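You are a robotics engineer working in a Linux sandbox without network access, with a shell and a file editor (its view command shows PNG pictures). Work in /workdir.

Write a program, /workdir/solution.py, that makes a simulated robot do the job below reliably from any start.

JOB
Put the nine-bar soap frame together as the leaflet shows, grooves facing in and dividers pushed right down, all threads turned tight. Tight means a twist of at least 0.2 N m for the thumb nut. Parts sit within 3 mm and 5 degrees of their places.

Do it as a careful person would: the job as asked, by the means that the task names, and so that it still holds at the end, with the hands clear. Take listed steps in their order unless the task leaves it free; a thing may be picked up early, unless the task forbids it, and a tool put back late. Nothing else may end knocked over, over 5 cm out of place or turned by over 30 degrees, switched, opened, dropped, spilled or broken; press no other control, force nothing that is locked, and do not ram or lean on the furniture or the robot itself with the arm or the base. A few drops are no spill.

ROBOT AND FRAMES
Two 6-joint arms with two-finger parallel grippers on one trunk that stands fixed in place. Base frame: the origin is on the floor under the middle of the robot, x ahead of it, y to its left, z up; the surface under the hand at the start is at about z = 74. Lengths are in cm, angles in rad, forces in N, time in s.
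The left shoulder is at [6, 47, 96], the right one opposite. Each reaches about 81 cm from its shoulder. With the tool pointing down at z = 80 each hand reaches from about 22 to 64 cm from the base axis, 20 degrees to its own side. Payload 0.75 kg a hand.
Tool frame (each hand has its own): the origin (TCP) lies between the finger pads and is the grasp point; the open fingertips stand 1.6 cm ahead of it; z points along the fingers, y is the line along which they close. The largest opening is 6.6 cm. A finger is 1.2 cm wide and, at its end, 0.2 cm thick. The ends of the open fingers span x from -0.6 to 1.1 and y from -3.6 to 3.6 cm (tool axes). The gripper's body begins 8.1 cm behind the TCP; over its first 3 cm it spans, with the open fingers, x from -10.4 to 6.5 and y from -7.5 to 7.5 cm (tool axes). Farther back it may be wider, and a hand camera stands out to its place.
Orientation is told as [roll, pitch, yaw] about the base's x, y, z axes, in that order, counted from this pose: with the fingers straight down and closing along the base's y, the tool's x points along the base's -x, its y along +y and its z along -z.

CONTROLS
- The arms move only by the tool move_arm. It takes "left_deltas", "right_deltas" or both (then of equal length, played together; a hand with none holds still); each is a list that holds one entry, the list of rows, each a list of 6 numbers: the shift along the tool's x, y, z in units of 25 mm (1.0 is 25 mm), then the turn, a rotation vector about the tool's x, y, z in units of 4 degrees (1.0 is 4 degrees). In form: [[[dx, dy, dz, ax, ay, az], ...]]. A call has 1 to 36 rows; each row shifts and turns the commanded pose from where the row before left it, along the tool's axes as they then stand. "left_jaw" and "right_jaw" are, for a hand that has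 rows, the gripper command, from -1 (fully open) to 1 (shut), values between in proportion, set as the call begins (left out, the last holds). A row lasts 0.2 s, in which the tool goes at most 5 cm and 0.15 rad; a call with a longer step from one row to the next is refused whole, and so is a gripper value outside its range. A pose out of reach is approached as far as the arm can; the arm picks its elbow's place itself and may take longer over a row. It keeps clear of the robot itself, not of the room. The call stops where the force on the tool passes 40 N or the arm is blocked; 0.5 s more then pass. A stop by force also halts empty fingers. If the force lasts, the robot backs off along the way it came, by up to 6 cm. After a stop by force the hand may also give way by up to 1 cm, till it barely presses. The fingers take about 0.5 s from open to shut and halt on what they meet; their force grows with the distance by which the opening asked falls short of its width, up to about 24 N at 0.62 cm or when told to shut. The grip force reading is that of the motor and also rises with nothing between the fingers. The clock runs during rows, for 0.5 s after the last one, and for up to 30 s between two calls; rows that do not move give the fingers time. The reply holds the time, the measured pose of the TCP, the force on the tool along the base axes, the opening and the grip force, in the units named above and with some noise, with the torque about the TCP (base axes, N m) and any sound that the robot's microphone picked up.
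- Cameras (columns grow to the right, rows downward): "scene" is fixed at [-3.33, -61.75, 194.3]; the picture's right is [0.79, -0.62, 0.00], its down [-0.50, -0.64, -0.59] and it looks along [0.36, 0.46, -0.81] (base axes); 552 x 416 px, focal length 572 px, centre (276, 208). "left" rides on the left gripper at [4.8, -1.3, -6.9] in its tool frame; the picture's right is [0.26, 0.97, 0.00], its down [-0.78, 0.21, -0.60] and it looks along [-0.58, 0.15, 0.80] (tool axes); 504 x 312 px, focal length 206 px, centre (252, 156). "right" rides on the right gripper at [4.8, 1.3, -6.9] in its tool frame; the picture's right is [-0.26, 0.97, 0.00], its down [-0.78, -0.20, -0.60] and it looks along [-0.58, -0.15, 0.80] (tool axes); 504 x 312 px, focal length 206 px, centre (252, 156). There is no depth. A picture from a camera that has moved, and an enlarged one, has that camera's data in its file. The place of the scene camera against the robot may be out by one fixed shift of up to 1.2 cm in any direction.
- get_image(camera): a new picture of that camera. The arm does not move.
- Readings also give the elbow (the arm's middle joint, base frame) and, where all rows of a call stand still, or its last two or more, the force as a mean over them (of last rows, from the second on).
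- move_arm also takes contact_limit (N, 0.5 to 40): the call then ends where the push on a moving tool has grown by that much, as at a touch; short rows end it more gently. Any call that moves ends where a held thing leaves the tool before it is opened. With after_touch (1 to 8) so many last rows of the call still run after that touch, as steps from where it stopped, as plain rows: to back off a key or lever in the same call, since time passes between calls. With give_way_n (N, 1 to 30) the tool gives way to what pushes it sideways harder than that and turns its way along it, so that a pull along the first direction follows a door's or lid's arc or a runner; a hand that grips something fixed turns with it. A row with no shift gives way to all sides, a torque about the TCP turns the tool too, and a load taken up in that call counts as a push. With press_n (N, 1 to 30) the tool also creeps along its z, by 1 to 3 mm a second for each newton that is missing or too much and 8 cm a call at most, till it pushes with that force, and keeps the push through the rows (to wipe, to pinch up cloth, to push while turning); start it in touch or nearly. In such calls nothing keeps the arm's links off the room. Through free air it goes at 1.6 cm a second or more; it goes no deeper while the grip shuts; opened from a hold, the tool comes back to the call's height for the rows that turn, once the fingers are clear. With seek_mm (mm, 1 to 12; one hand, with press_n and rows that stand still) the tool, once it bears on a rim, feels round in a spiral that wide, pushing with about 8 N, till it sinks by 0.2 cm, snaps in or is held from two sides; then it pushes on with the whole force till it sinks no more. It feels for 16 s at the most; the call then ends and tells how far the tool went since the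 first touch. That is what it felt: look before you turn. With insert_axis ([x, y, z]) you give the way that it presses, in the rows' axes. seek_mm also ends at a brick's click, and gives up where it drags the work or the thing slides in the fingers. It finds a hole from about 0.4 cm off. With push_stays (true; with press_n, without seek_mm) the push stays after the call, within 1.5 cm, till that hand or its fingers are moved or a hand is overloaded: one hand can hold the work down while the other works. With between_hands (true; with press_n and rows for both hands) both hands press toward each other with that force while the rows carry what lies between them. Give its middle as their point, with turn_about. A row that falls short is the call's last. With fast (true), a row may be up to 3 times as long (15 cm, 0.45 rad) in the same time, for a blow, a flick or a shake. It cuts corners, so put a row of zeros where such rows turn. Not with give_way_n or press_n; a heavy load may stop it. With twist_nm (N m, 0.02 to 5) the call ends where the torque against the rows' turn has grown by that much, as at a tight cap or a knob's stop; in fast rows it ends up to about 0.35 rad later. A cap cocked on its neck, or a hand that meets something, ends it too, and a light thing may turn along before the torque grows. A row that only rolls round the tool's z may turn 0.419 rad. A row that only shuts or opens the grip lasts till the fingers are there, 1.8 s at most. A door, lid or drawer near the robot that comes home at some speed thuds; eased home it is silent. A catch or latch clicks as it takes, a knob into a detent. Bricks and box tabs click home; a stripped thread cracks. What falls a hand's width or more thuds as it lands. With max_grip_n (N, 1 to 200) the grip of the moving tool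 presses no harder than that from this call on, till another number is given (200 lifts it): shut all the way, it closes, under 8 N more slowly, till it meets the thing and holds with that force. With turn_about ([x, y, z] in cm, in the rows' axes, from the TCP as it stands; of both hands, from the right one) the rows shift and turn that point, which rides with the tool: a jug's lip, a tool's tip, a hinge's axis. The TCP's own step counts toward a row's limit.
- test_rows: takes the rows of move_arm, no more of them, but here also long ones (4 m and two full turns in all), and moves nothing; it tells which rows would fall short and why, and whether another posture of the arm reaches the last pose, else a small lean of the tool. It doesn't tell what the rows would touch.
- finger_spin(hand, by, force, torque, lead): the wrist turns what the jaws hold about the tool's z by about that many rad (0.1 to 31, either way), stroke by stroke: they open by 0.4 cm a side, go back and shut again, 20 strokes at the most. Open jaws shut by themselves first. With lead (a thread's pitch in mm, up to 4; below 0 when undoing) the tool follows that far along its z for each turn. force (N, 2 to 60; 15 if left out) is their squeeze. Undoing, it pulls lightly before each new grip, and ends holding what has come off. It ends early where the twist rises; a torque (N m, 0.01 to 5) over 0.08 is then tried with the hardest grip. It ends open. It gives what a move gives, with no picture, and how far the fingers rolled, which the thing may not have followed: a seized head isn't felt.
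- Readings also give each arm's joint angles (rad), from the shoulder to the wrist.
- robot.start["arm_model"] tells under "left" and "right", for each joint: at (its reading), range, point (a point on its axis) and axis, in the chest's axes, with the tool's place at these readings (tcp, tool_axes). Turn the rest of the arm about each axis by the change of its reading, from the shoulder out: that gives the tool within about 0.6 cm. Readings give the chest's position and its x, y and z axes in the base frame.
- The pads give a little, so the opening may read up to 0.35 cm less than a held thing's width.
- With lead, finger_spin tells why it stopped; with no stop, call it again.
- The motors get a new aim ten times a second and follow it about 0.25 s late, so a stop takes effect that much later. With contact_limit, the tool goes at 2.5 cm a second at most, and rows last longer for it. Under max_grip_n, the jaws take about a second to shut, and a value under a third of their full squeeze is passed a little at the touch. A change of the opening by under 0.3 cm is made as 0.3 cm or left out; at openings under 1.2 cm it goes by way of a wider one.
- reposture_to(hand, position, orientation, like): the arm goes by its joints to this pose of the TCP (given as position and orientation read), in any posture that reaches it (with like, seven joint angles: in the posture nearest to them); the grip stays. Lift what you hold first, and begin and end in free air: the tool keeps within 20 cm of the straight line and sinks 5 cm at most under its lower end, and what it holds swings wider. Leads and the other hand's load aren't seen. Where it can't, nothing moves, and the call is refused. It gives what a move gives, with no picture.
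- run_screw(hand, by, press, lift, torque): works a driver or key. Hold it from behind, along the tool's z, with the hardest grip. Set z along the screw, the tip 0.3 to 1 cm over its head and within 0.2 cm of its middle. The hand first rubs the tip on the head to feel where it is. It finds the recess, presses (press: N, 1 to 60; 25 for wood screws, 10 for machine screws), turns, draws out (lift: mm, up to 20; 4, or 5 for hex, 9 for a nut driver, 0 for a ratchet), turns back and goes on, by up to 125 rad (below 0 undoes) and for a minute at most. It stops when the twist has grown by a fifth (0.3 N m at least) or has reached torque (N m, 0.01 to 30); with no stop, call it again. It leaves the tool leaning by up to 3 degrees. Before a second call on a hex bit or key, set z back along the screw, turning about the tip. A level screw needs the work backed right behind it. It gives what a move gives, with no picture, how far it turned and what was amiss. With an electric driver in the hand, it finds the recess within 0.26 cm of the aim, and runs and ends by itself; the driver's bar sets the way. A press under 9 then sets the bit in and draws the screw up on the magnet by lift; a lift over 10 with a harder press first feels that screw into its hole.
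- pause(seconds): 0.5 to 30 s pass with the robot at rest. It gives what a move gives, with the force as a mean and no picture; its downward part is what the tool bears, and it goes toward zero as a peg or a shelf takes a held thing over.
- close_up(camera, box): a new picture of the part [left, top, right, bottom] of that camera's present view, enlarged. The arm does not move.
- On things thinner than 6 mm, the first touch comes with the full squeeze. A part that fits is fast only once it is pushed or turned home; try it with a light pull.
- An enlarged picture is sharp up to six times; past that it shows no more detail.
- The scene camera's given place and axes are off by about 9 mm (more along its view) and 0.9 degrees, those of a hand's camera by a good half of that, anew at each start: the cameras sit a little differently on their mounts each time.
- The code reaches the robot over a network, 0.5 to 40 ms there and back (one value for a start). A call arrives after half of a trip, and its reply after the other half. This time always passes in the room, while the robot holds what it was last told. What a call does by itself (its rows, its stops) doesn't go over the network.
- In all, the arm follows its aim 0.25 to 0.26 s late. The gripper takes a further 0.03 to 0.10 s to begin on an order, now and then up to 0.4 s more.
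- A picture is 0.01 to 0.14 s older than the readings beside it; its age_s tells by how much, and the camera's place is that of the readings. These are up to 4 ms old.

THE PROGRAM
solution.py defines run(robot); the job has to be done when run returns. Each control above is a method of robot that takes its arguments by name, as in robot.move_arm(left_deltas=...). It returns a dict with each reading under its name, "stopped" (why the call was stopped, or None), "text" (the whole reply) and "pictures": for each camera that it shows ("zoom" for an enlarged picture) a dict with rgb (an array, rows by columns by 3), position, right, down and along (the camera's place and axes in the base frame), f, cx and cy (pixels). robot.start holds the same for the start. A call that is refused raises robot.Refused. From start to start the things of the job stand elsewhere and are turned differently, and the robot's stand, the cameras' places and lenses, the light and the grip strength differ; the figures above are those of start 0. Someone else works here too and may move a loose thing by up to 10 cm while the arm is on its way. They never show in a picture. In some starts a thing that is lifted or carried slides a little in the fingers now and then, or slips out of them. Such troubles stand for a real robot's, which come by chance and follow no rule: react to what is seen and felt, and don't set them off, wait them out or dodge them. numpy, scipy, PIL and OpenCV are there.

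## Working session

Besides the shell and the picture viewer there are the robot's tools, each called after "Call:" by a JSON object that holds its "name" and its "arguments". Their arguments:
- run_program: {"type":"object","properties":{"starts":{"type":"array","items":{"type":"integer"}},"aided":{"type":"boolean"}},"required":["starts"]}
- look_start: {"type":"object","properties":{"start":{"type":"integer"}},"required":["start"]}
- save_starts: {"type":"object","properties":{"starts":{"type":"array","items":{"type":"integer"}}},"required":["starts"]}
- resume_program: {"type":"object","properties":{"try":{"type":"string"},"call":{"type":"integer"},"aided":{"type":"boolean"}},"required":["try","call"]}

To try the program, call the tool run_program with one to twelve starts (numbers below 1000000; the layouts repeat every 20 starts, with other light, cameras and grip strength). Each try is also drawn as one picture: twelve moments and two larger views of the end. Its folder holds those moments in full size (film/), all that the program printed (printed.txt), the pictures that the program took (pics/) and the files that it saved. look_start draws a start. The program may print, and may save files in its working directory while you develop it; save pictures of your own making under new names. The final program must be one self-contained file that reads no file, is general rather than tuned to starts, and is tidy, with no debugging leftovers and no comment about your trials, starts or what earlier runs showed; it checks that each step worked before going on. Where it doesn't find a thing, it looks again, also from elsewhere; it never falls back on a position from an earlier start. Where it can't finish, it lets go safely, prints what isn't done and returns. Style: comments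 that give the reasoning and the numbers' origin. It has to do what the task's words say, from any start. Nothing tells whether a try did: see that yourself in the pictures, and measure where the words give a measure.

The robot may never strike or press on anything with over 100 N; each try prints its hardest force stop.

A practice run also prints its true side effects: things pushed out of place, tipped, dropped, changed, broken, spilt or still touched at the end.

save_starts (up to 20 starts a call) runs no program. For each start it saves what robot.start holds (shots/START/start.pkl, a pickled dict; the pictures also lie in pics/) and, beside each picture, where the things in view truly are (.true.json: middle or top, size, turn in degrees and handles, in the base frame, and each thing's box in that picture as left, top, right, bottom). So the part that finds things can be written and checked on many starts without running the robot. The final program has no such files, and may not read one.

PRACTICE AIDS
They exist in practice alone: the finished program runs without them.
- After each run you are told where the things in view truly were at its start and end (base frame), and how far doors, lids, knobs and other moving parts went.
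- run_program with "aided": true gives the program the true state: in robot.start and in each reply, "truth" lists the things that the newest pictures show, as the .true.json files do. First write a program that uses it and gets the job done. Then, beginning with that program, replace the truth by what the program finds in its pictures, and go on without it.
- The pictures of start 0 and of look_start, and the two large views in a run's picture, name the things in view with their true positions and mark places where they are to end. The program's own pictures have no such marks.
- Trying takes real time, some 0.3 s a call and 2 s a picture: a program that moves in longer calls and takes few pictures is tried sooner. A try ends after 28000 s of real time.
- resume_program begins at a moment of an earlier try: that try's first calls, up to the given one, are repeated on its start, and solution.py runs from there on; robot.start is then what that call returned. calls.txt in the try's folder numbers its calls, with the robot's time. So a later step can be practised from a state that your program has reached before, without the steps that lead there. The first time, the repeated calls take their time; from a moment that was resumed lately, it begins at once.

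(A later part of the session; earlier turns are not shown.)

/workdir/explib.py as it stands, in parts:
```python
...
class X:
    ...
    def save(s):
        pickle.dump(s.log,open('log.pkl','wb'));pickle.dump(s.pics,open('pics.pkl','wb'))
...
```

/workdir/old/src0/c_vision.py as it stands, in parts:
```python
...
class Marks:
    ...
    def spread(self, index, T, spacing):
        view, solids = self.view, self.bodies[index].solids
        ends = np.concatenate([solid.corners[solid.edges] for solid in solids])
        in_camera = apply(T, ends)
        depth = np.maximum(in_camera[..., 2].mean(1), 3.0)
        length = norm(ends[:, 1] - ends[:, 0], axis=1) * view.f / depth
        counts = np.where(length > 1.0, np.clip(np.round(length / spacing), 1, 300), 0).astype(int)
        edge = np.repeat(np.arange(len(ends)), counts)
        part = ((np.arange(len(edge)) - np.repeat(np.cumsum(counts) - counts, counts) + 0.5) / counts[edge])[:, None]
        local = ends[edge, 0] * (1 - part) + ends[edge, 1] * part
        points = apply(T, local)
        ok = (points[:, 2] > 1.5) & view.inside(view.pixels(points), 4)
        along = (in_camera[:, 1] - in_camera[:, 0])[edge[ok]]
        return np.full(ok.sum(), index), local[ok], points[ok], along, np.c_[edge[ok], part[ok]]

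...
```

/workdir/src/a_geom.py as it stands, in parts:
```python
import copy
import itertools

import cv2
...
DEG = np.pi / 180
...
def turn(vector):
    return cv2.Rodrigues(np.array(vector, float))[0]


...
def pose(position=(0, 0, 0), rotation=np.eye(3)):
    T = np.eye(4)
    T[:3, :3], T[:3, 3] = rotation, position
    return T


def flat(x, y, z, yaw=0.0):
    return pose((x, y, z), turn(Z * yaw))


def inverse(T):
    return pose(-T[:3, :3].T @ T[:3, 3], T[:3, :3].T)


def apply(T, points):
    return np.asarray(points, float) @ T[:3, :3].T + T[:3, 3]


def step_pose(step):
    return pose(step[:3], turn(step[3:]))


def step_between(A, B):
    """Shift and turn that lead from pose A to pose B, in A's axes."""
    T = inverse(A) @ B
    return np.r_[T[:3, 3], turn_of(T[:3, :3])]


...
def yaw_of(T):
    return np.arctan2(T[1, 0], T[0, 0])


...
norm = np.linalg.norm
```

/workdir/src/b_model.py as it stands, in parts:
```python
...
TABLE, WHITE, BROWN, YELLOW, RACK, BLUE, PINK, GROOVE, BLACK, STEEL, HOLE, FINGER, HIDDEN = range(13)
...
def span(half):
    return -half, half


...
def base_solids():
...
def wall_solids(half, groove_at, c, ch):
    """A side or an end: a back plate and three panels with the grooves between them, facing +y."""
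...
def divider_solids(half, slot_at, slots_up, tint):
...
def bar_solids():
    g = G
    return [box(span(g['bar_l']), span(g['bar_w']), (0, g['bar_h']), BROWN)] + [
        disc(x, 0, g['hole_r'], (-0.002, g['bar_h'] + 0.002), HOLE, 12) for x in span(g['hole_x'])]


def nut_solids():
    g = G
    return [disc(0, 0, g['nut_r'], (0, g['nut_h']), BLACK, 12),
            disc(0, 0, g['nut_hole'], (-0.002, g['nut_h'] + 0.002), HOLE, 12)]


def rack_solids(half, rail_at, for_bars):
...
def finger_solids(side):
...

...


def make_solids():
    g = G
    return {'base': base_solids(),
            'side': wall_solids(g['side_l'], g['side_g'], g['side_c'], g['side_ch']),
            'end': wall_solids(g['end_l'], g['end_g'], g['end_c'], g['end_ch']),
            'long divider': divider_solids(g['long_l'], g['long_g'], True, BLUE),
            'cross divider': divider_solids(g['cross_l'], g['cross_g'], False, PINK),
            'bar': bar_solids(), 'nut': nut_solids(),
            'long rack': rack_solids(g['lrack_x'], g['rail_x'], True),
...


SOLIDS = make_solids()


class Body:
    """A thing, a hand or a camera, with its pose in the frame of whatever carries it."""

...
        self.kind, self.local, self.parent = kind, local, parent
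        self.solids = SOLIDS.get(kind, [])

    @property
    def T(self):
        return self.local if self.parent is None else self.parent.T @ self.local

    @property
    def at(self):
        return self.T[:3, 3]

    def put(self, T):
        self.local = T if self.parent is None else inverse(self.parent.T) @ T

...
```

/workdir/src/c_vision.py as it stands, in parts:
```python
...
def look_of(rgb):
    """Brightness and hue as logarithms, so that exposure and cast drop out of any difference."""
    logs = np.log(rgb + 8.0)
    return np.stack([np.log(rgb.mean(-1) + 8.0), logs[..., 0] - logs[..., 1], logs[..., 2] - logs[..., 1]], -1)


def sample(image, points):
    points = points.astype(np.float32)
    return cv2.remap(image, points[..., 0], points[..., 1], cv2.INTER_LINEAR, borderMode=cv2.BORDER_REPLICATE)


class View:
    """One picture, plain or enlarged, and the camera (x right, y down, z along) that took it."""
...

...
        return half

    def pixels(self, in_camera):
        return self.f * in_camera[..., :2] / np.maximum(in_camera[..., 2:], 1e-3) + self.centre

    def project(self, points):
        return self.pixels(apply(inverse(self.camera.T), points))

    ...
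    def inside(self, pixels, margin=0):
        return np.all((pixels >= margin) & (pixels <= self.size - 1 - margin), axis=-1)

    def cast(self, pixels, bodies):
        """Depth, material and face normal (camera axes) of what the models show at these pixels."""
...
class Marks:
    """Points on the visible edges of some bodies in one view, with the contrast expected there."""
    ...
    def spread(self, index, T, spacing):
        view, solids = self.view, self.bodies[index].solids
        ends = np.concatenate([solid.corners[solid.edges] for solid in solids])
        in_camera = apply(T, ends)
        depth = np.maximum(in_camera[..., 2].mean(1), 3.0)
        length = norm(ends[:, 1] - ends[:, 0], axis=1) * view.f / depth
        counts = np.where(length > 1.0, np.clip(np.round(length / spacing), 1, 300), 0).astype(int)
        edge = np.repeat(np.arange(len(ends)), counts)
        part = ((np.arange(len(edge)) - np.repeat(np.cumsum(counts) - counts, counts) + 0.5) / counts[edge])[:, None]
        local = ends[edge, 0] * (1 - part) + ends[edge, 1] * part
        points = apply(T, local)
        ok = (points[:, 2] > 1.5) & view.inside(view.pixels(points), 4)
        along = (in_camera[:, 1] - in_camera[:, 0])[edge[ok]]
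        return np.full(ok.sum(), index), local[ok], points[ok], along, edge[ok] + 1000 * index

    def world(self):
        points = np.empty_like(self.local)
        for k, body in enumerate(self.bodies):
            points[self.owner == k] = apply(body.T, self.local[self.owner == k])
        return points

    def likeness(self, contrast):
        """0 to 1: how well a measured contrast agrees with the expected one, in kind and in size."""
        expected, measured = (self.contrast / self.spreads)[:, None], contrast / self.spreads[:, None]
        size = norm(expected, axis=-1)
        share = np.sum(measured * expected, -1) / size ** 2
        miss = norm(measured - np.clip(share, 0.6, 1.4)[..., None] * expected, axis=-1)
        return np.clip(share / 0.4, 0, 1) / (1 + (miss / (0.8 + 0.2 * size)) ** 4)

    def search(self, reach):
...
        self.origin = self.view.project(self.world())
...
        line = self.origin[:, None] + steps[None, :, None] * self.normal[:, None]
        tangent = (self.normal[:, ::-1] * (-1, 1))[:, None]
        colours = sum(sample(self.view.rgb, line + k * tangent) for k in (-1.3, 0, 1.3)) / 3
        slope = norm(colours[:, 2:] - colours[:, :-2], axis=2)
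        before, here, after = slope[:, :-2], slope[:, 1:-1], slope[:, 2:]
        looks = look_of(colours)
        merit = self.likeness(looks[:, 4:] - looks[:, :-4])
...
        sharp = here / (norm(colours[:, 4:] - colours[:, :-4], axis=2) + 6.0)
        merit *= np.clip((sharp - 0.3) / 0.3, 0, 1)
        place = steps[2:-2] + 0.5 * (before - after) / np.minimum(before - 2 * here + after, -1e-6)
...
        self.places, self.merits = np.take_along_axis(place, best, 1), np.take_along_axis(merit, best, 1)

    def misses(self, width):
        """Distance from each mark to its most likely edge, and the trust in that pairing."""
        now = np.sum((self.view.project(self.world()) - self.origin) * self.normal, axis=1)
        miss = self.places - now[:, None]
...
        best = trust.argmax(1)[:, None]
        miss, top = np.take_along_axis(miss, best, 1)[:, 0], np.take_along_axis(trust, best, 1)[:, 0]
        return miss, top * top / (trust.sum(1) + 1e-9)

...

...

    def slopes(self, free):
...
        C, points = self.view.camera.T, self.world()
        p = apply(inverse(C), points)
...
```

View /workdir/view/a.png

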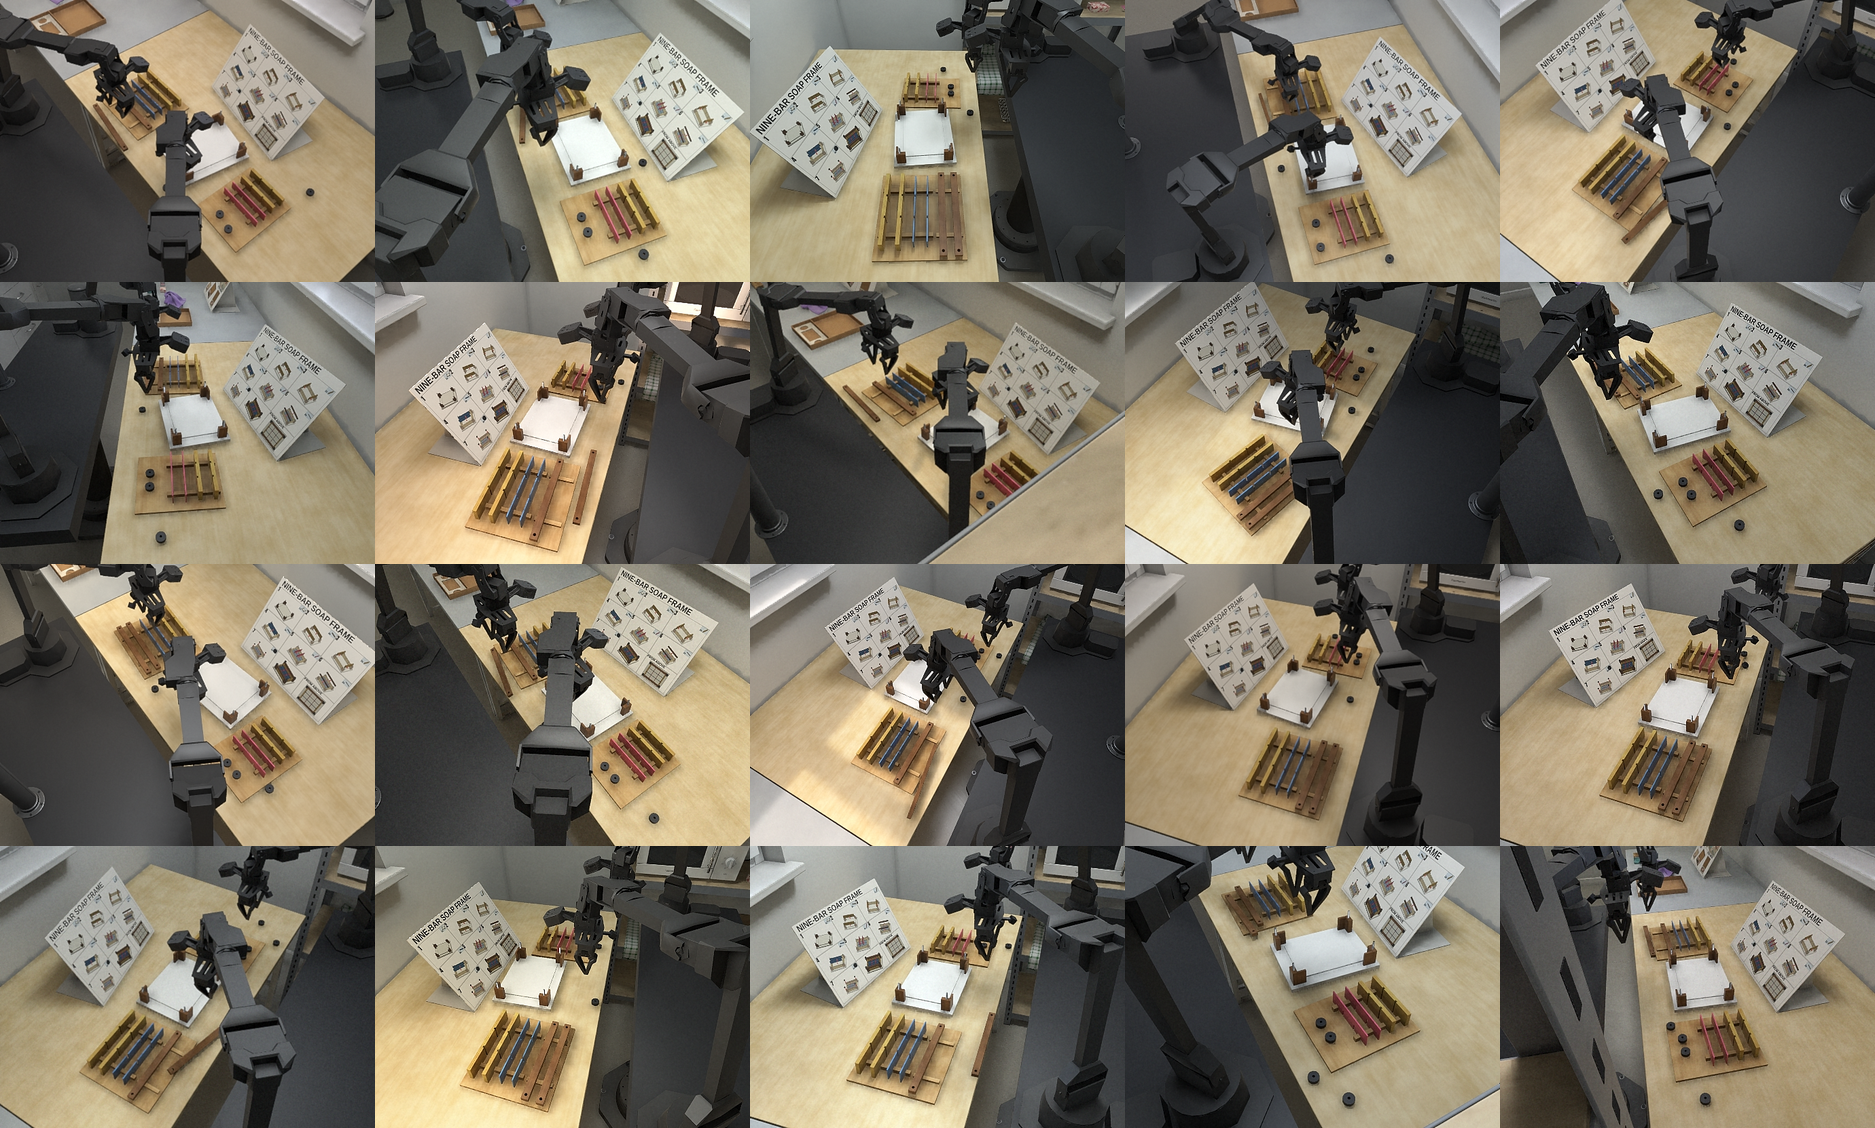

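```bash
cd /workdir && mkdir -p old && mv t?.py old/ && cp -r src old/src0 && cp dev.py old/dev0.py && python3 - <<'E'
import re
s=open('src/b_model.py').read()
i=s.index('def make_solids')
s=s[:i]+'''def gripper_solids():
    """The gripper's body as the task gives it, and the wrist behind it."""
    return [box((-10.4, 6.5), span(7.5), (-11.1, -8.1), HIDDEN), box((-10.4, 6.5), span(4.5), (-15.0, -11.1), HIDDEN),
            box(span(3.5), span(4.0), (-23.0, -15.0), HIDDEN)]


def make_solids():
    g = G
    return {'base': base_solids(),
            'side': wall_solids(g['side_l'], g['side_g'], g['side_c'], g['side_ch']),
            'end': wall_solids(g['end_l'], g['end_g'], g['end_c'], g['end_ch']),
            'long divider': divider_solids(g['long_l'], g['long_g'], True, BLUE),
            'cross divider': divider_solids(g['cross_l'], g['cross_g'], False, PINK),
            'bar': bar_solids(), 'nut': nut_solids(),
            'long rack': rack_solids(g['lrack_x'], g['rail_x'], True),
            'short rack': rack_solids(g['srack_x'], g['srail_x'], False),
            'finger+': finger_solids(1), 'finger-': finger_solids(-1), 'hand': gripper_solids(),
            'link': [box(span(4.0), span(5.0), (-4.0, 34.0), HIDDEN)]}


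SOLIDS = make_solids()


class Body:
    """A thing, a hand or a camera, with its pose in the frame of whatever carries it."""

    def __init__(self, kind, local=np.eye(4), parent=None):
        self.kind, self.local, self.parent = kind, local, parent
        self.solids = SOLIDS.get(kind, [])

    @property
    def T(self):
        return self.local if self.parent is None else self.parent.T @ self.local

    @property
    def at(self):
        return self.T[:3, 3]

    def put(self, T):
        self.local = T if self.parent is None else inverse(self.parent.T) @ T

    def hand_to(self, parent):
        T = self.T
        self.parent = parent
        self.put(T)

    def chain(self):
        return [self] + (self.parent.chain() if self.parent else [])

    def state(self):
        return self.local

    def restate(self, state, step):
        self.local = state @ step_pose(step)

    def twists(self):
        """Shift and turn, in its own axes, for a unit of each of the six numbers that place it."""
        return np.eye(6)
'''
open('src/b_model.py','w').write(s)

s=open('src/c_vision.py').read()
s=s[:s.index('    def search(self, reach)')]
s=s.replace('''    def pixels(self, in_camera):''','''    def halved(self):
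        half = copy.copy(self)
        half.size, half.f, half.centre = self.size // 2, self.f / 2, (self.centre - 0.5) / 2
        even = self.rgb[:2 * half.size[1], :2 * half.size[0]]
        half.rgb = cv2.resize(even, tuple(half.size), interpolation=cv2.INTER_AREA)
        return half

    def pixels(self, in_camera):''')
s=s.replace("np.c_[edge[ok], part[ok]]","edge[ok] + 1000 * index")
s+='''    def search(self, reach):
        """Look across each mark, reach pixels either way, for the few edges that could be its own."""
        self.origin = self.view.project(self.world())
        limit = np.broadcast_to(reach, self.count)[:, None] + 0.5
        steps = np.arange(-int(limit.max()) - 3, int(limit.max()) + 4)
        line = self.origin[:, None] + steps[None, :, None] * self.normal[:, None]
        tangent = (self.normal[:, ::-1] * (-1, 1))[:, None]
        colours = sum(sample(self.view.rgb, line + k * tangent) for k in (-1.3, 0, 1.3)) / 3
        slope = norm(colours[:, 2:] - colours[:, :-2], axis=2)
        before, here, after = slope[:, :-2], slope[:, 1:-1], slope[:, 2:]
        looks = look_of(colours)
        merit = self.likeness(looks[:, 4:] - looks[:, :-4])
        merit *= (here >= before) & (here > after) & self.view.inside(line[:, 2:-2], 2) & (np.abs(steps[2:-2]) <= limit)
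        # A shadow's border is soft: it spreads its change over more pixels than a real edge.
        sharp = here / (norm(colours[:, 4:] - colours[:, :-4], axis=2) + 6.0)
        merit *= np.clip((sharp - 0.3) / 0.3, 0, 1)
        place = steps[2:-2] + 0.5 * (before - after) / np.minimum(before - 2 * here + after, -1e-6)
        best = np.argsort(-merit, axis=1)[:, :4]
        self.places, self.merits = np.take_along_axis(place, best, 1), np.take_along_axis(merit, best, 1)

    def misses(self, width):
        """Distance from each mark to its most likely edge, and the trust in that pairing."""
        now = np.sum((self.view.project(self.world()) - self.origin) * self.normal, axis=1)
        miss = self.places - now[:, None]
        trust = self.merits / (1 + (miss / np.reshape(width, (-1, 1))) ** 2) ** 2
        best = trust.argmax(1)[:, None]
        miss, top = np.take_along_axis(miss, best, 1)[:, 0], np.take_along_axis(trust, best, 1)[:, 0]
        return miss, top * top / (trust.sum(1) + 1e-9)

    def errors(self):
        """Error in pixels shared by the marks of one edge: 0.4 in the picture, 0.2 mm in the model."""
        return np.hypot(0.4, 0.02 * self.view.f / self.points[:, 2])

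    def hits(self):
        miss, trust = self.misses(3 * self.errors())
        return (np.abs(miss) < 2.5 * self.errors()) & (trust > 0.12)

    def slopes(self, free):
        """How far each mark moves across its edge for each of the numbers that place the free bodies."""
        C, points = self.view.camera.T, self.world()
        p = apply(inverse(C), points)
        across = np.c_[self.normal, -np.sum(self.normal * p[:, :2], axis=1) / p[:, 2]] * self.view.f / p[:, 2:]
        across = across @ C[:3, :3].T
        chains, camera_chain = [body.chain() for body in self.bodies], self.view.camera.chain()
        J = np.zeros((self.count, 6 * len(free)))
        for k, body in enumerate(free):
            sign = np.array([body in chain for chain in chains], float)[self.owner] - (body in camera_chain)
            if sign.any():
                T = body.T
                moment = np.cross(points - T[:3, 3], across)
                J[:, 6 * k:6 * k + 6] = sign[:, None] * np.c_[across @ T[:3, :3], moment @ T[:3, :3]] @ body.twists()
        return J


def pair_up(marks, A, beam=80, most=110):
    """Decides which edge belongs to which mark, by a beam search; A holds the marks' moves per sigma.

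    Each guess takes the marks in turn, pairs them with an edge or with none, and narrows its estimate.
    """
    chosen = np.flatnonzero(marks.merits[:, 0] > 0.1)
    if len(chosen) < 4:
        return np.zeros(A.shape[1])
    shuffle = np.random.default_rng(0)
    crowd = np.bincount(marks.owner)[marks.owner[chosen]] * np.bincount(marks.edge)[marks.edge[chosen]]
    chosen = chosen[np.argsort(shuffle.exponential(size=len(chosen)) * np.sqrt(crowd))[:most]]
    _, sizes, axes = np.linalg.svd(A[chosen], full_matrices=False)
    n = int(np.clip(np.sum(sizes > 1.0), 1, 18))
    means, spreads, scores = np.zeros((1, n)), np.eye(n)[None], np.zeros(1)
    key = shuffle.integers(1, 10 ** 9, n)
    errors = marks.errors()
    for i, a in zip(chosen, A[chosen] @ axes[:n].T):
        gain = spreads @ a
        variance = gain @ a + (1.5 * errors[i]) ** 2 + 0.02 ** 2 * (a @ a)
        miss = marks.places[i] - (means @ a)[:, None]
        # Odds against a chance edge (one in 30 pixels); one mark in three may show no edge at all.
        odds = 8.0 * marks.merits[i] * np.exp(-0.5 * miss ** 2 / variance[:, None]) / np.sqrt(variance)[:, None]
        options = (scores[:, None] + np.log(np.c_[odds + 1e-9, np.full(len(means), 0.33)])).ravel()
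        order = np.argsort(-options)[:3 * beam]
        parent, pick = np.divmod(order[options[order] > options.max() - 14], odds.shape[1] + 1)
        paired = (pick < odds.shape[1]) / variance[parent]
        moved = means[parent] + gain[parent] * (paired * miss[parent, np.minimum(pick, odds.shape[1] - 1)])[:, None]
        cells = np.round(moved * sizes[:n] / np.sqrt(len(chosen)) / 1.5).astype(np.int64) @ key
        keep = np.sort(np.unique(cells, return_index=True)[1])[:beam]
        parent, g = parent[keep], gain[parent[keep]]
        spreads = spreads[parent] - g[:, :, None] * g[:, None] * paired[keep, None, None]
        means, scores = moved[keep], options[order[keep]]
    return means[0] @ axes[:n]


def doubt(shift, angle):
    """Standard deviations of a pose along and about its own axes, from cm and degrees."""
    return np.maximum(np.r_[np.broadcast_to(shift, 3), np.broadcast_to(angle, 3) * DEG], 1e-4)


class Belief:
    """A Kalman filter over the poses of all things, arms and cameras; each picture is one update."""

    def __init__(self):
        self.bodies, self.P = [], np.zeros((0, 0))

    def part(self, body):
        k = 6 * self.bodies.index(body)
        return slice(k, k + 6)

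    def doubt(self, body):
        return np.sqrt(np.diag(self.P)[self.part(body)])

    def loosen(self, body, doubts, kept=1.0):
        """Adds doubt to a body; of what was known about it, the share kept stays."""
        if body not in self.bodies:
            self.bodies.append(body)
            self.P = np.pad(self.P, (0, 6))
        part = self.part(body)
        self.P[part] *= kept
        self.P[:, part] *= kept
        self.P[part, part] += np.diag(doubts ** 2)

    def reset(self, body, doubts):
        self.loosen(body, doubts, 0.0)

    def forget(self, body):
        part = self.part(body)
        self.P = np.delete(np.delete(self.P, part, 0), part, 1)
        self.bodies.remove(body)

    def saved(self):
        return [body.state() for body in self.bodies], self.P.copy()

    def restore(self, saved):
        self.step_from(saved[0], np.zeros(len(self.P)))
        self.P = saved[1].copy()

    def step_from(self, states, step):
        for body, state, own in zip(self.bodies, states, step.reshape(-1, 6)):
            body.restate(state, own)

    def update(self, view, bodies, scene):
        """Fits the bodies to one picture. Gives, for each, the share of its marks that fit and their number."""
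        states, P = self.saved()
        root = np.linalg.cholesky(P + 1e-12 * np.eye(len(P)))
        step = np.zeros(len(P))
        marks = Marks(view, bodies, scene)
        if marks.count < 6:
            return {}
        reach = 3 * norm(marks.slopes(self.bodies) @ root, axis=1)
        coarse, scale = view, 1
        while np.percentile(reach, 80) > 36 * scale and scale < 4:
            coarse, scale = coarse.halved(), 2 * scale
        if reach.max() > 3:
            marks = Marks(coarse, bodies, scene, 4.0) if scale > 1 else marks
            if marks.count:
                A = marks.slopes(self.bodies) @ root
                marks.search(np.clip(3.3 * norm(A, axis=1) + 2, 3, 45))
                step = root @ pair_up(marks, A)
                self.step_from(states, step)
        for widths in ((2.0 * scale + 2, 1.5 * scale + 1), (2.5, 2.0, 2.0))[0 if reach.max() > 3 else 1:]:
            marks = Marks(view, bodies, scene)
            if marks.count < 6:
                self.restore((states, P))
                return {}
            errors = marks.errors()
            marks.search(np.maximum(1.5 * widths[0], 3 * errors))
            for width in widths:
                miss, trust = marks.misses(np.maximum(width * errors, 0.5 * width))
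                A = marks.slopes(self.bodies) @ root
                # An edge tells two things, where its two ends are, however many marks it bears.
                weight = trust / (0.5 ** 2 + errors ** 2 * np.maximum(np.bincount(marks.edge, trust)[marks.edge] / 2, 1))
                H = np.eye(len(P)) + A.T @ (A * weight[:, None])
                step = root @ np.linalg.solve(H, A.T @ (weight * (miss + A @ np.linalg.solve(root, step))))
                self.step_from(states, step)
        self.P = root @ np.linalg.solve(H, root.T)
        hits = marks.hits()
        return {body: (hits[marks.owner == k].mean(), np.sum(marks.owner == k))
                for k, body in enumerate(marks.bodies) if np.any(marks.owner == k)}


def best_step(view, bodies, scene, mover, steps, blur):
    """Tries many steps of one body (a thing or the camera's carrier) against one view at once."""
    marks = Marks(view, bodies, scene, spacing=max(5.0, 2.5 * blur))
    if marks.count < 8:
        return np.zeros(6), 0.0
    looks = look_of(cv2.GaussianBlur(view.rgb, (0, 0), 0.6 * blur))
    T, to_camera = mover.T, inverse(view.camera.T)
    local = apply(inverse(T), marks.world())
    rotations = Rotation.from_rotvec(steps[:, 3:]).as_matrix()
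    scores = []
    for k in range(0, len(steps), 1000):
        R, shift = rotations[k:k + 1000], steps[k:k + 1000, None, :3]
        moved = (local - shift) @ R if mover in view.camera.chain() else local @ R.transpose(0, 2, 1) + shift
        pixels = view.pixels(apply(to_camera @ T, moved)).transpose(1, 0, 2)
        across = 1.3 * blur * marks.normal[:, None]
        merit = marks.likeness(sample(looks, pixels + across) - sample(looks, pixels - across))
        scores.append(np.mean(merit * view.inside(pixels), axis=0))
    scores = np.concatenate(scores)
    return steps[scores.argmax()], scores.max()


def grid(*ranges):
    """All steps of a six-axis grid; each range is (limit, pitch), or 0 for an axis that is held."""
    axes = [np.arange(-round(r[0] / r[1]), round(r[0] / r[1]) + 1) * r[1] if r else [0.0] for r in ranges]
    return np.stack(np.meshgrid(*axes, indexing='ij'), -1).reshape(-1, 6)
'''
open('src/c_vision.py','w').write(s)
s=open('src/a_geom.py').read()
s=s.replace('import itertools\n','import copy\nimport itertools\n')
open('src/a_geom.py','w').write(s)
E
cat > src/d_arm.py <<'E'


# ---------------------------------------------------------------------------------------------
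# The arms: where a hand truly is, and how to bring it to a pose against the joints' friction
# ---------------------------------------------------------------------------------------------

JOINTS = [0, 1, 3, 4, 5, 6]                 # the third reading is a dummy
JOINT_AXES = np.array([Z, Y, Y, Z, Y, Z])   # with the arm stretched straight up
WIDEST = 6.6
# How far each joint trails its aim while it moves, as read against commanded poses.
SLACK = np.array([4.0, 18.0, 9.0, 6.5, 7.5, 7.5]) * 1e-3
# With the elbow straighter than this, the friction holds the hand a centimetre off in height.
LEAST_ELBOW = 0.62
# The readings are off by degrees, mostly in the wrist; beyond fixed offsets little is left.
JOINT_DOUBT = np.array([1.2, 1.2, 1.5, 2.5, 2.5, 2.5]) * DEG
HAND_DOUBT = doubt(0.05, 0.15)


def camera_pose(picture):
    axes = np.array([picture['right'], picture['down'], picture['along']]).T
    return pose(picture['position'], Rotation.from_matrix(axes).as_matrix())


class Linkage(Body):
    """The six joints from shoulder to TCP. What is unknown about them is an offset of each reading."""

    def __init__(self, model, parent):
        super().__init__('linkage', parent=parent)
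        shoulder, elbow, wrist = (np.array(model['point'][k]) for k in (1, 3, 5))
        self.upper, self.fore, self.tip = norm(elbow - shoulder), norm(wrist - elbow), norm(model['tcp'] - wrist)
        self.bend = model['at'][3] - np.arccos((elbow - shoulder) @ (wrist - elbow) / self.upper / self.fore)
        elbow = self.upper * np.array([np.sin(self.bend), 0, np.cos(self.bend)])
        self.links = np.array([0 * Z, 0 * Z, elbow, self.fore * Z, 0 * Z, 0 * Z])
        # One arm is the other's mirror image: its rolling joints count the other way.
        self.signs = np.where(JOINT_AXES[:, 2] > 0, np.sign(model['axis'][0][2]), 1.0)
        self.limits = np.sort(np.array(model['range'])[JOINTS] * self.signs[:, None], axis=1)
        self.read, self.offsets = np.zeros(6), np.zeros(6)

    def frames(self, q):
        frames = [np.eye(4)]
        for link, axis, angle in zip(self.links, JOINT_AXES, q):
            frames.append(frames[-1] @ pose(link, turn(axis * angle)))
        return frames[1:] + [frames[-1] @ pose(self.tip * Z)]

    def forward(self, q):
        return self.frames(q)[-1]

    def backward(self, T):
        """Joint angles for a pose, elbow up and wrist bent down; beyond reach, the elbow comes out straight."""
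        wrist = T[:3, 3] - self.tip * T[:3, 2]
        elbow = np.arccos(np.clip((wrist @ wrist - self.upper ** 2 - self.fore ** 2) / (2 * self.upper * self.fore), -1, 1))
        swing = np.arctan2(wrist[1], wrist[0])
        lean = (np.arctan2(norm(wrist[:2]), wrist[2])
                - np.arctan2(self.fore * np.sin(elbow), self.upper + self.fore * np.cos(elbow)))
        R = turn(-Y * (lean + elbow)) @ turn(-Z * swing) @ T[:3, :3]
        return np.array([swing, lean - self.bend, elbow + self.bend, np.arctan2(R[1, 2], R[0, 2]),
                         np.arccos(np.clip(R[2, 2], -1, 1)), np.arctan2(R[2, 1], -R[2, 0])])

    def state(self):
        return self.offsets

    def restate(self, state, step):
        self.offsets = state + step
        self.local = self.forward(self.read + self.offsets)

    def twists(self):
        *frames, T = self.frames(self.read + self.offsets)
        axes = np.array([F[:3, :3] @ axis for F, axis in zip(frames, JOINT_AXES)])
        shifts = np.cross(axes, T[:3, 3] - np.array([F[:3, 3] for F in frames]))
        return np.c_[shifts @ T[:3, :3], axes @ T[:3, :3]].T


class Arm:
    def __init__(self, name, start, belief):
        self.name, self.belief = name, belief
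        model = start['arm_model'][name]
        chest = pose(start['chest position'], np.array(start['chest axes']).T)
        self.mount = Body('mount', chest @ pose(model['point'][1]))
        self.side = np.sign(self.mount.at[1])
        self.linkage = Linkage(model, self.mount)
        self.tool = Body('tool', parent=self.linkage)
        self.hand = Body('hand', parent=self.tool)
        self.fingers = [Body(kind, parent=self.hand) for kind in ('finger+', 'finger-')]
        self.links = [Body('link', parent=self.mount) for _ in range(2)]
        self.bodies = [self.hand] + self.fingers + self.links
        for body, doubts in ((self.mount, doubt(0.2, 0.2)), (self.linkage, JOINT_DOUBT),
                             (self.tool, doubt(0.15, 0.6)), (self.hand, HAND_DOUBT)):
            belief.reset(body, doubts)
        self.take(start)
        self.aim, self.slack = self.q, SLACK.copy()
        self.camera = Body('camera', parent=self.hand)
        self.camera.put(camera_pose(start['pictures'][name]))
        belief.reset(self.camera, doubt(0.35, 0.5))
        self.held = None

    @property
    def q(self):
        return self.linkage.read

    def take(self, reply):
        """Takes over the readings. The part of the hand's error that no offset explains fades with travel."""
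        q = np.array(reply[self.name + '_joint angles'])[JOINTS] * self.linkage.signs
        kept = np.exp(-norm(q - self.q) / 0.8)
        self.belief.loosen(self.hand, HAND_DOUBT * np.sqrt(1 - kept ** 2), kept)
        self.hand.local = step_pose(kept * step_between(np.eye(4), self.hand.local))
        self.linkage.read = q
        self.linkage.restate(self.linkage.offsets, 0.0)
        self.width = reply[self.name + '_grip_width']
        self.force = np.array(reply[self.name + '_wrist_force'])
        self.stand(q, self.width)

    def stand(self, q, width):
        """Sets the models of links and fingers."""
        frames = self.linkage.frames(q + self.linkage.offsets)
        self.links[0].local, self.links[1].local = frames[1] @ pose(rotation=turn(Y * self.linkage.bend)), frames[2]
        for finger, side in zip(self.fingers, (1, -1)):
            finger.local = pose(side * width / 2 * Y)

    def pose_at(self, q):
        return self.mount.T @ self.linkage.forward(q + self.linkage.offsets) @ self.tool.local @ self.hand.local

    def joints_for(self, T):
        """The readings at which the hand truly has this pose."""
        flange = inverse(self.mount.T) @ T @ inverse(self.tool.local @ self.hand.local)
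        return self.linkage.backward(flange) - self.linkage.offsets

    def margin(self, q):
        """How far (rad) the nearest limit is; the wrist has to stay bent so that it doesn't flip."""
        low, high = self.linkage.limits.T
        return min(np.min(q - low) - 0.05, np.min(high - q) - 0.05, q[2] - LEAST_ELBOW, q[4] - 0.2, 2.0 - abs(q[3]))

    def aims_along(self, path):
        """Aims that lead each joint by its slack; the first only takes the slack up and moves nothing."""
        aims, aim, at, self.way = [], self.aim, self.q, np.zeros(6)
        for q in path:
            way = np.sign(q - at) * (np.abs(q - at) > 3e-4)
            if not aims:
                aims.append(np.where(way, at + way * self.slack, aim))
            aim, at = np.where(way, q + way * self.slack, aim), np.where(way, q, at)
            self.way = np.where(way, way, self.way)
            aims.append(aim)
        return aims

    def rows_to(self, aims):
        """The rows of move_arm, each with the aim that it ends at; steps over a row's limits are split."""
        rows, last = [], self.aim
        for aim in aims:
            step = step_between(self.linkage.forward(last), self.linkage.forward(aim))
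            n = int(max(norm(step[:3]) / 4.5, norm(step[3:]) / 0.135)) + 1
            between = np.linspace(last, aim, n + 1)
            for a, b in zip(between, between[1:]):
                step = step_between(self.linkage.forward(a), self.linkage.forward(b))
                rows.append(((step / np.repeat((2.5, 4 * DEG), 3)).tolist(), b))
            last = aim
        return rows
E
cat > dev.py <<'E'
import pickle,sys,glob,time,json
from PIL import Image
for _f in sorted(glob.glob('/workdir/src/[a-y]_*.py')): exec(compile(open(_f).read(),_f,'exec'))
np.set_printoptions(suppress=True,linewidth=200,precision=3)
def tool_pose(r,h):
    return pose(r[h+'_position'],Rotation.from_euler('xyz',r[h+'_orientation']).as_matrix()@np.diag([-1.,1,-1]))
def draw(view,bodies,scene,scale=2,reach=3):
    im=cv2.resize(np.clip(view.rgb,0,255).astype(np.uint8),None,fx=scale,fy=scale,interpolation=cv2.INTER_CUBIC)
    m=Marks(view,bodies,scene,spacing=4)
    if m.count:
        m.search(np.maximum(reach,3*m.errors()));miss,tr=m.misses(2.0)
        for p,a,t in zip(m.origin,m.hits(),tr):
            c=(0,255,0) if a else (255,0,255) if t<0.02 else (255,255,0)
            cv2.circle(im,tuple(int(round(v*8)) for v in (p+.5)*scale-.5),8,c,-1,cv2.LINE_AA,3)
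    return im
def sheet(ims,cols,out='/workdir/view/a.png'):
    w=max(i.shape[1] for i in ims);h=max(i.shape[0] for i in ims)
    W=np.zeros((h*((len(ims)+cols-1)//cols),w*min(cols,len(ims)),3),np.uint8)
    for j,i in enumerate(ims): W[(j//cols)*h:(j//cols)*h+i.shape[0],(j%cols)*w:(j%cols)*w+i.shape[1]]=i
    Image.fromarray(W).save(out)
def tintmap(view,scene,step=2):
    W,H=view.size
    px=np.stack(np.meshgrid(np.arange(0,W,step),np.arange(0,H,step)),-1).astype(float)
    d,t,n=view.cast(px.reshape(-1,2),scene)
    return t.reshape(px.shape[:2])
KIND={'frame base':'base','frame side':'side','frame end':'end','long divider':'long divider','cross divider':'cross divider','clamp bar':'bar','thumb nut':'nut'}
def truth_things(start):
    seen={}
    for c in ['scene','left','right']:
        for t in json.load(open(f'/workdir/shots/{start%20}/pics/000_{c}.true.json'))['things']: seen[(t['name'],tuple(t['centre']))]=t
    return list(seen.values())
def truth_world(start):
    out=[]
    for t in truth_things(start):
        if t['name'] in KIND and t['tilt'] in(0,180):
            c=t['centre'];k=KIND[t['name']]
            out.append(Body(k,flat(c[0],c[1],c[2]-t['size'][2]/2,t['yaw']*DEG+(np.pi if k in('side','end') else 0))))
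    for rk,k in(('long rack','long divider'),('short rack','cross divider')):
        ds=[b for b in out if b.kind==k];m=np.mean([b.at for b in ds],0);yaw=yaw_of(ds[0].T)
        r=Body(rk,flat(m[0],m[1],74,yaw)@pose((0,.2,0)));out.append(r)
    return out
E
cat > t1.py <<'E'
exec(open('dev.py').read())
run,st=sys.argv[1],int(sys.argv[2])
r0=pickle.load(open(f'shots/{st}/start.pkl','rb'))
B=Belief();arms={h:Arm(h,r0,B) for h in('left','right')}
for h,a in arms.items():
    print(step_between(a.hand.T,tool_pose(r0,h)),a.joints_for(a.hand.T)-a.q,a.linkage.upper,a.linkage.fore,a.linkage.tip,a.linkage.bend)
W=[b for b in truth_world(st)]
rng=np.random.default_rng(0)
for b in W: B.reset(b,doubt((.3,.3,.02),(.1,.1,1)))
pics=pickle.load(open(f'runs/{run}/pics.pkl','rb'))
scene=W+arms['left'].bodies+arms['right'].bodies
ims=[]
for k,(tag,cam,box,p,r,tr) in enumerate(pics[:60]):
    for a in arms.values():a.take(r)
    a=arms[cam];v=View(p,a.camera);T0=a.hand.T;t=time.time()
    res=B.update(v,W+a.fingers,scene)
    n=sum(c for s,c in res.values());s=sum(s*c for s,c in res.values())/max(n,1)
    d=step_between(T0,a.hand.T)
    if k<14 or k%6==0:print(tag,cam,'%.2f'%s,n,d[:3],d[3:]/DEG,'%.2fs'%(time.time()-t))
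    if k<4:ims.append(draw(v,W+a.fingers,scene))
for a in arms.values():print(a.linkage.offsets/DEG,B.doubt(a.linkage)/DEG,step_between(np.eye(4),a.tool.local),B.doubt(a.camera))
sheet(ims,2)
E
python3 t1.py 010_start10 10
```

```text
[-0.002 -0.014 -0.05   0.    -0.001  0.001] [ 0.  0. -0.  0.  0.  0.] 30.58951127429139 30.00217325461608 19.97128188174209 0.19583552192613385
[-0.061 -0.001 -0.005  0.    -0.001  0.002] [ 0.  0.  0.  0. -0.  0.] 30.591511894641627 29.99048182340524 19.981353807988086 0.196048772311607
v0_0 left 0.54 623 [-0.314 -0.264 -0.173] [-0.722 -0.993  4.12 ] 0.32s
v0_0 right 0.67 670 [-0.133 -0.096 -0.136] [-0.327  0.806  3.737] 0.35s
v0_1 left 0.54 613 [ 0.032 -0.015 -0.003] [-0.226  0.088 -0.449] 0.15s
v0_1 right 0.72 563 [ 0.02  -0.095  0.07 ] [-0.276 -0.056 -0.485] 0.28s
v0_2 left 0.55 657 [-0.016 -0.059  0.013] [ 0.285  0.113 -0.014] 0.26s
v0_2 right 0.74 524 [-0.044  0.042 -0.014] [0.137 0.06  0.143] 0.16s
v1_0 left 0.67 922 [ 0.179 -0.054 -0.003] [-0.685 -0.536  0.758] 0.29s
v1_0 right 0.70 464 [ 0.128 -0.04   0.086] [ 0.398 -0.3    0.346] 0.23s
v1_1 left 0.65 921 [0.011 0.002 0.005] [-0.003 -0.051  0.013] 0.15s
v1_1 right 0.63 471 [0.042 0.024 0.067] [0.016 0.013 0.005] 0.13s
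v1_2 left 0.64 944 [0.043 0.001 0.037] [ 0.049  0.03  -0.02 ] 0.16s
v1_2 right 0.67 488 [ 0.01  -0.005  0.044] [ 0.047  0.037 -0.   ] 0.15s
v2_0 left 0.66 720 [0.009 0.01  0.126] [ 0.1   -0.335 -0.019] 0.25s
v2_0 right 0.66 597 [ 0.066 -0.034  0.011] [-0.32  -0.147  0.028] 0.25s
v3_0 left 0.73 799 [ 0.017 -0.04  -0.03 ] [ 0.095 -0.059 -0.039] 0.21s
v4_0 left 0.71 846 [-0.087  0.059 -0.019] [-0.042 -0.233  0.013] 0.19s
v5_0 left 0.71 684 [-0.04  -0.01   0.041] [-0.008  0.011  0.146] 0.15s
v6_0 left 0.63 1056 [ 0.006 -0.016 -0.024] [-0.046  0.047 -0.034] 0.21s
v7_0 left 0.69 948 [ 0.017  0.001 -0.015] [ 0.059  0.136 -0.048] 0.26s
v8_0 left 0.65 530 [ 0.033 -0.02   0.045] [0.021 0.005 0.015] 0.14s
v9_0 left 0.77 705 [ 0.001  0.037 -0.043] [-0.004  0.008 -0.095] 0.24s
[-0.66   0.199 -0.038  1.809 -1.36   2.586] [0.235 0.232 0.198 0.111 0.159 0.6  ] [-0.004 -0.011 -0.059  0.004 -0.003  0.004] [0.03  0.017 0.006 0.002 0.003 0.001]
[-0.418  0.141  0.22   0.924 -0.286  2.644] [0.24  0.229 0.171 0.105 0.141 0.608] [-0.032  0.035 -0.078 -0.001 -0.001  0.003] [0.041 0.025 0.009 0.003 0.004 0.001]
```

View /workdir/view/a.png

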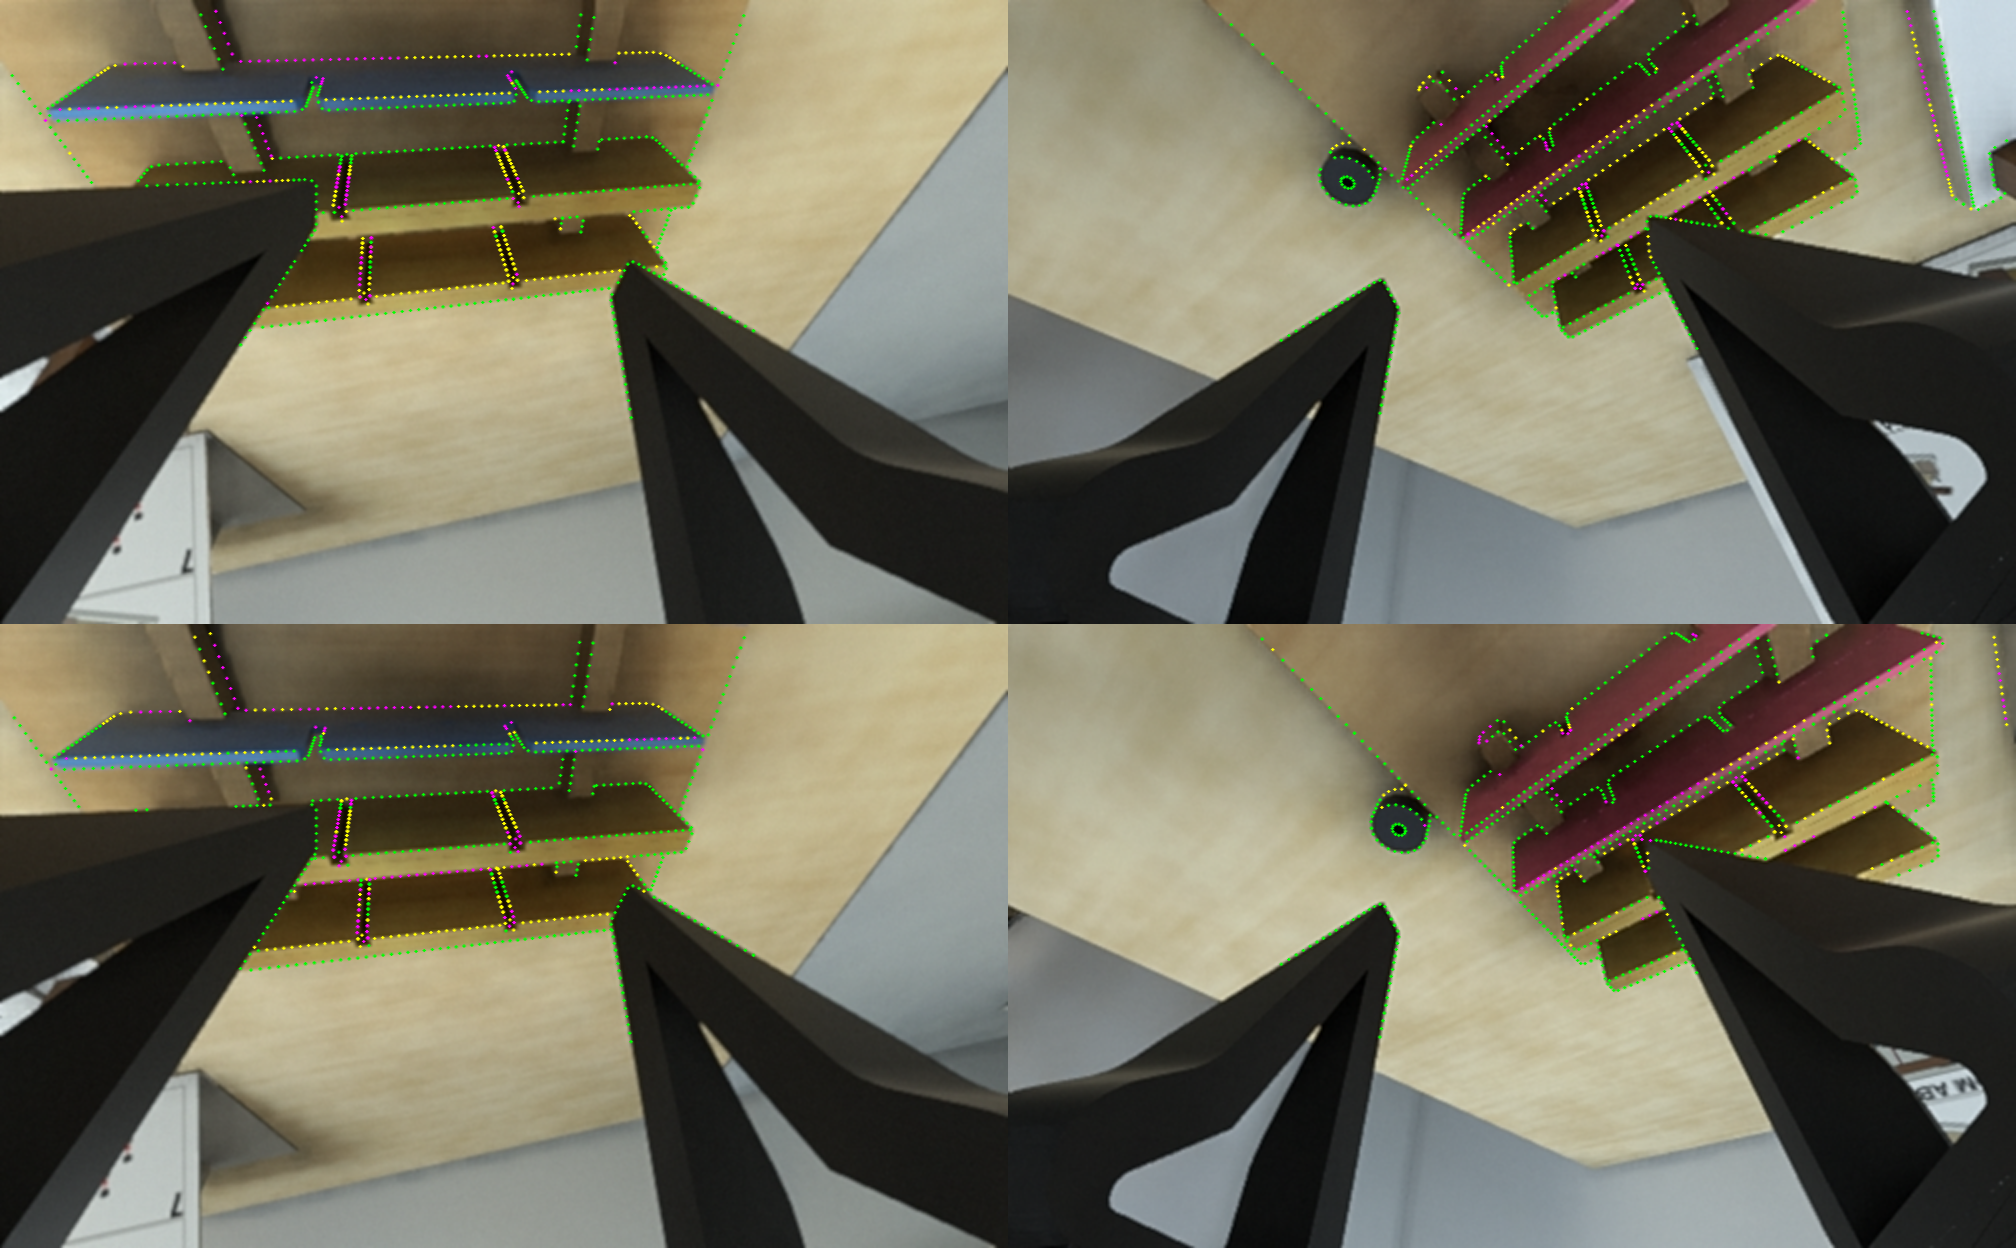

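```bash
cd /workdir && cat > t2.py <<'E'
exec(open('dev.py').read())
rows=[]
for run,st in(('010_start10',10),('010_start13',13),('007_start6',6),('008_start1',1),('008_start2',2)):
    r0=pickle.load(open(f'shots/{st}/start.pkl','rb'))
    B=Belief();arms={h:Arm(h,r0,B) for h in('left','right')}
    W=[b for b in truth_world(st)]
    for b in W: B.reset(b,doubt((.3,.3,.03),(2 if b.kind in('side','end','long divider','cross divider') else .1,.1,1)) if 'rack' not in b.kind else doubt((1,1,.02),(.05,.05,2)))
    pics=pickle.load(open(f'runs/{run}/pics.pkl','rb'))
    scene=W+arms['left'].bodies+arms['right'].bodies
    pics=[p for p in pics if p[1]!='scene' and not (run[:3]=='010' and p[0][-1]!='0')][:30]
    for rep in range(2):
      for k,(tag,cam,box,p,r,tr) in enumerate(pics):
        for a in arms.values():a.take(r)
        a=arms[cam];v=View(p,a.camera)
        res=B.update(v,W+a.fingers,scene)
        if rep and res:
            m=Marks(v,W,scene)
            if not m.count: continue
            m.search(3);miss,t=m.misses(2.0)
            tang=(m.normal[:,::-1]*(-1,1))
            c=[look_of(sum(sample(v.rgb,(m.origin+(miss*(t>.1)+s)[:,None]*m.normal+k*tang)[:,None])[:,0] for k in(-1.3,0,1.3))/3) for s in(-2,2)]
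            px=np.r_[m.origin-1.8*m.normal,m.origin+1.8*m.normal];d,ti,f=v.cast(px,scene);up=(f@inverse(v.camera.T)[:3,2]).reshape(2,-1).T
            rows.append(np.c_[np.full(m.count,st),np.full(m.count,cam=='left'),m.tints,up,c[1]-c[0],miss,t,v.f/m.points[:,2],np.full(m.count,v.f),m.contrast])
    print(run,[(b.kind,np.round(step_between(flat(*b.at,yaw_of(b.T)),b.T)[3]/DEG,1)) for b in W if b.kind in('side','end','long divider','cross divider')])
D=np.vstack(rows);np.save('contrasts.npy',D)
for st in(10,13,6,1,2):
  for cam in(0,1):
    o=(D[:,0]==st)&(D[:,1]==cam)&(D[:,10]>.2)&(abs(D[:,6])>.7)
    if o.sum():print(st,cam,o.sum(),'bias toward bright px',np.median(D[o,9]*np.sign(D[o,6])).round(2),'sd',np.std(D[o,9]).round(2),'f',np.median(D[o,12]))
E
python3 t2.py
```

```text
010_start10 [('side', np.float64(-1.3)), ('side', np.float64(-1.2)), ('end', np.float64(-0.5)), ('end', np.float64(-1.2)), ('long divider', np.float64(0.5)), ('long divider', np.float64(0.9)), ('cross divider', np.float64(0.3)), ('cross divider', np.float64(0.7))]
010_start13 [('side', np.float64(-1.0)), ('side', np.float64(-1.2)), ('end', np.float64(-0.9)), ('end', np.float64(-0.8)), ('long divider', np.float64(-0.6)), ('long divider', np.float64(0.2)), ('cross divider', np.float64(0.4)), ('cross divider', np.float64(0.6))]
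007_start6 [('side', np.float64(-0.7)), ('side', np.float64(-0.9)), ('end', np.float64(-0.1)), ('end', np.float64(0.2)), ('long divider', np.float64(1.1)), ('long divider', np.float64(1.0)), ('cross divider', np.float64(1.0)), ('cross divider', np.float64(1.0))]
008_start1 [('side', np.float64(0.7)), ('side', np.float64(0.8)), ('end', np.float64(0.0)), ('end', np.float64(0.4)), ('long divider', np.float64(0.0)), ('long divider', np.float64(-0.5)), ('cross divider', np.float64(0.0)), ('cross divider', np.float64(0.0))]
008_start2 [('side', np.float64(-1.1)), ('side', np.float64(0.0)), ('end', np.float64(0.0)), ('end', np.float64(0.1)), ('long divider', np.float64(3.0)), ('long divider', np.float64(1.8)), ('cross divider', np.float64(0.0)), ('cross divider', np.float64(0.0))]
10 0 1005 bias toward bright px -0.2 sd 0.42 f 205.9
10 1 1310 bias toward bright px -0.25 sd 0.43 f 205.9
13 0 969 bias toward bright px -0.21 sd 0.39 f 205.9
13 1 972 bias toward bright px -0.12 sd 0.31 f 205.9
6 0 552 bias toward bright px -0.03 sd 0.4 f 617.6
6 1 1174 bias toward bright px -0.08 sd 0.35 f 617.6
1 0 113 bias toward bright px -0.06 sd 0.35 f 205.9
1 1 30 bias toward bright px -0.24 sd 0.33 f 205.9
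2 1 54 bias toward bright px 0.06 sd 0.55 f 205.9
```

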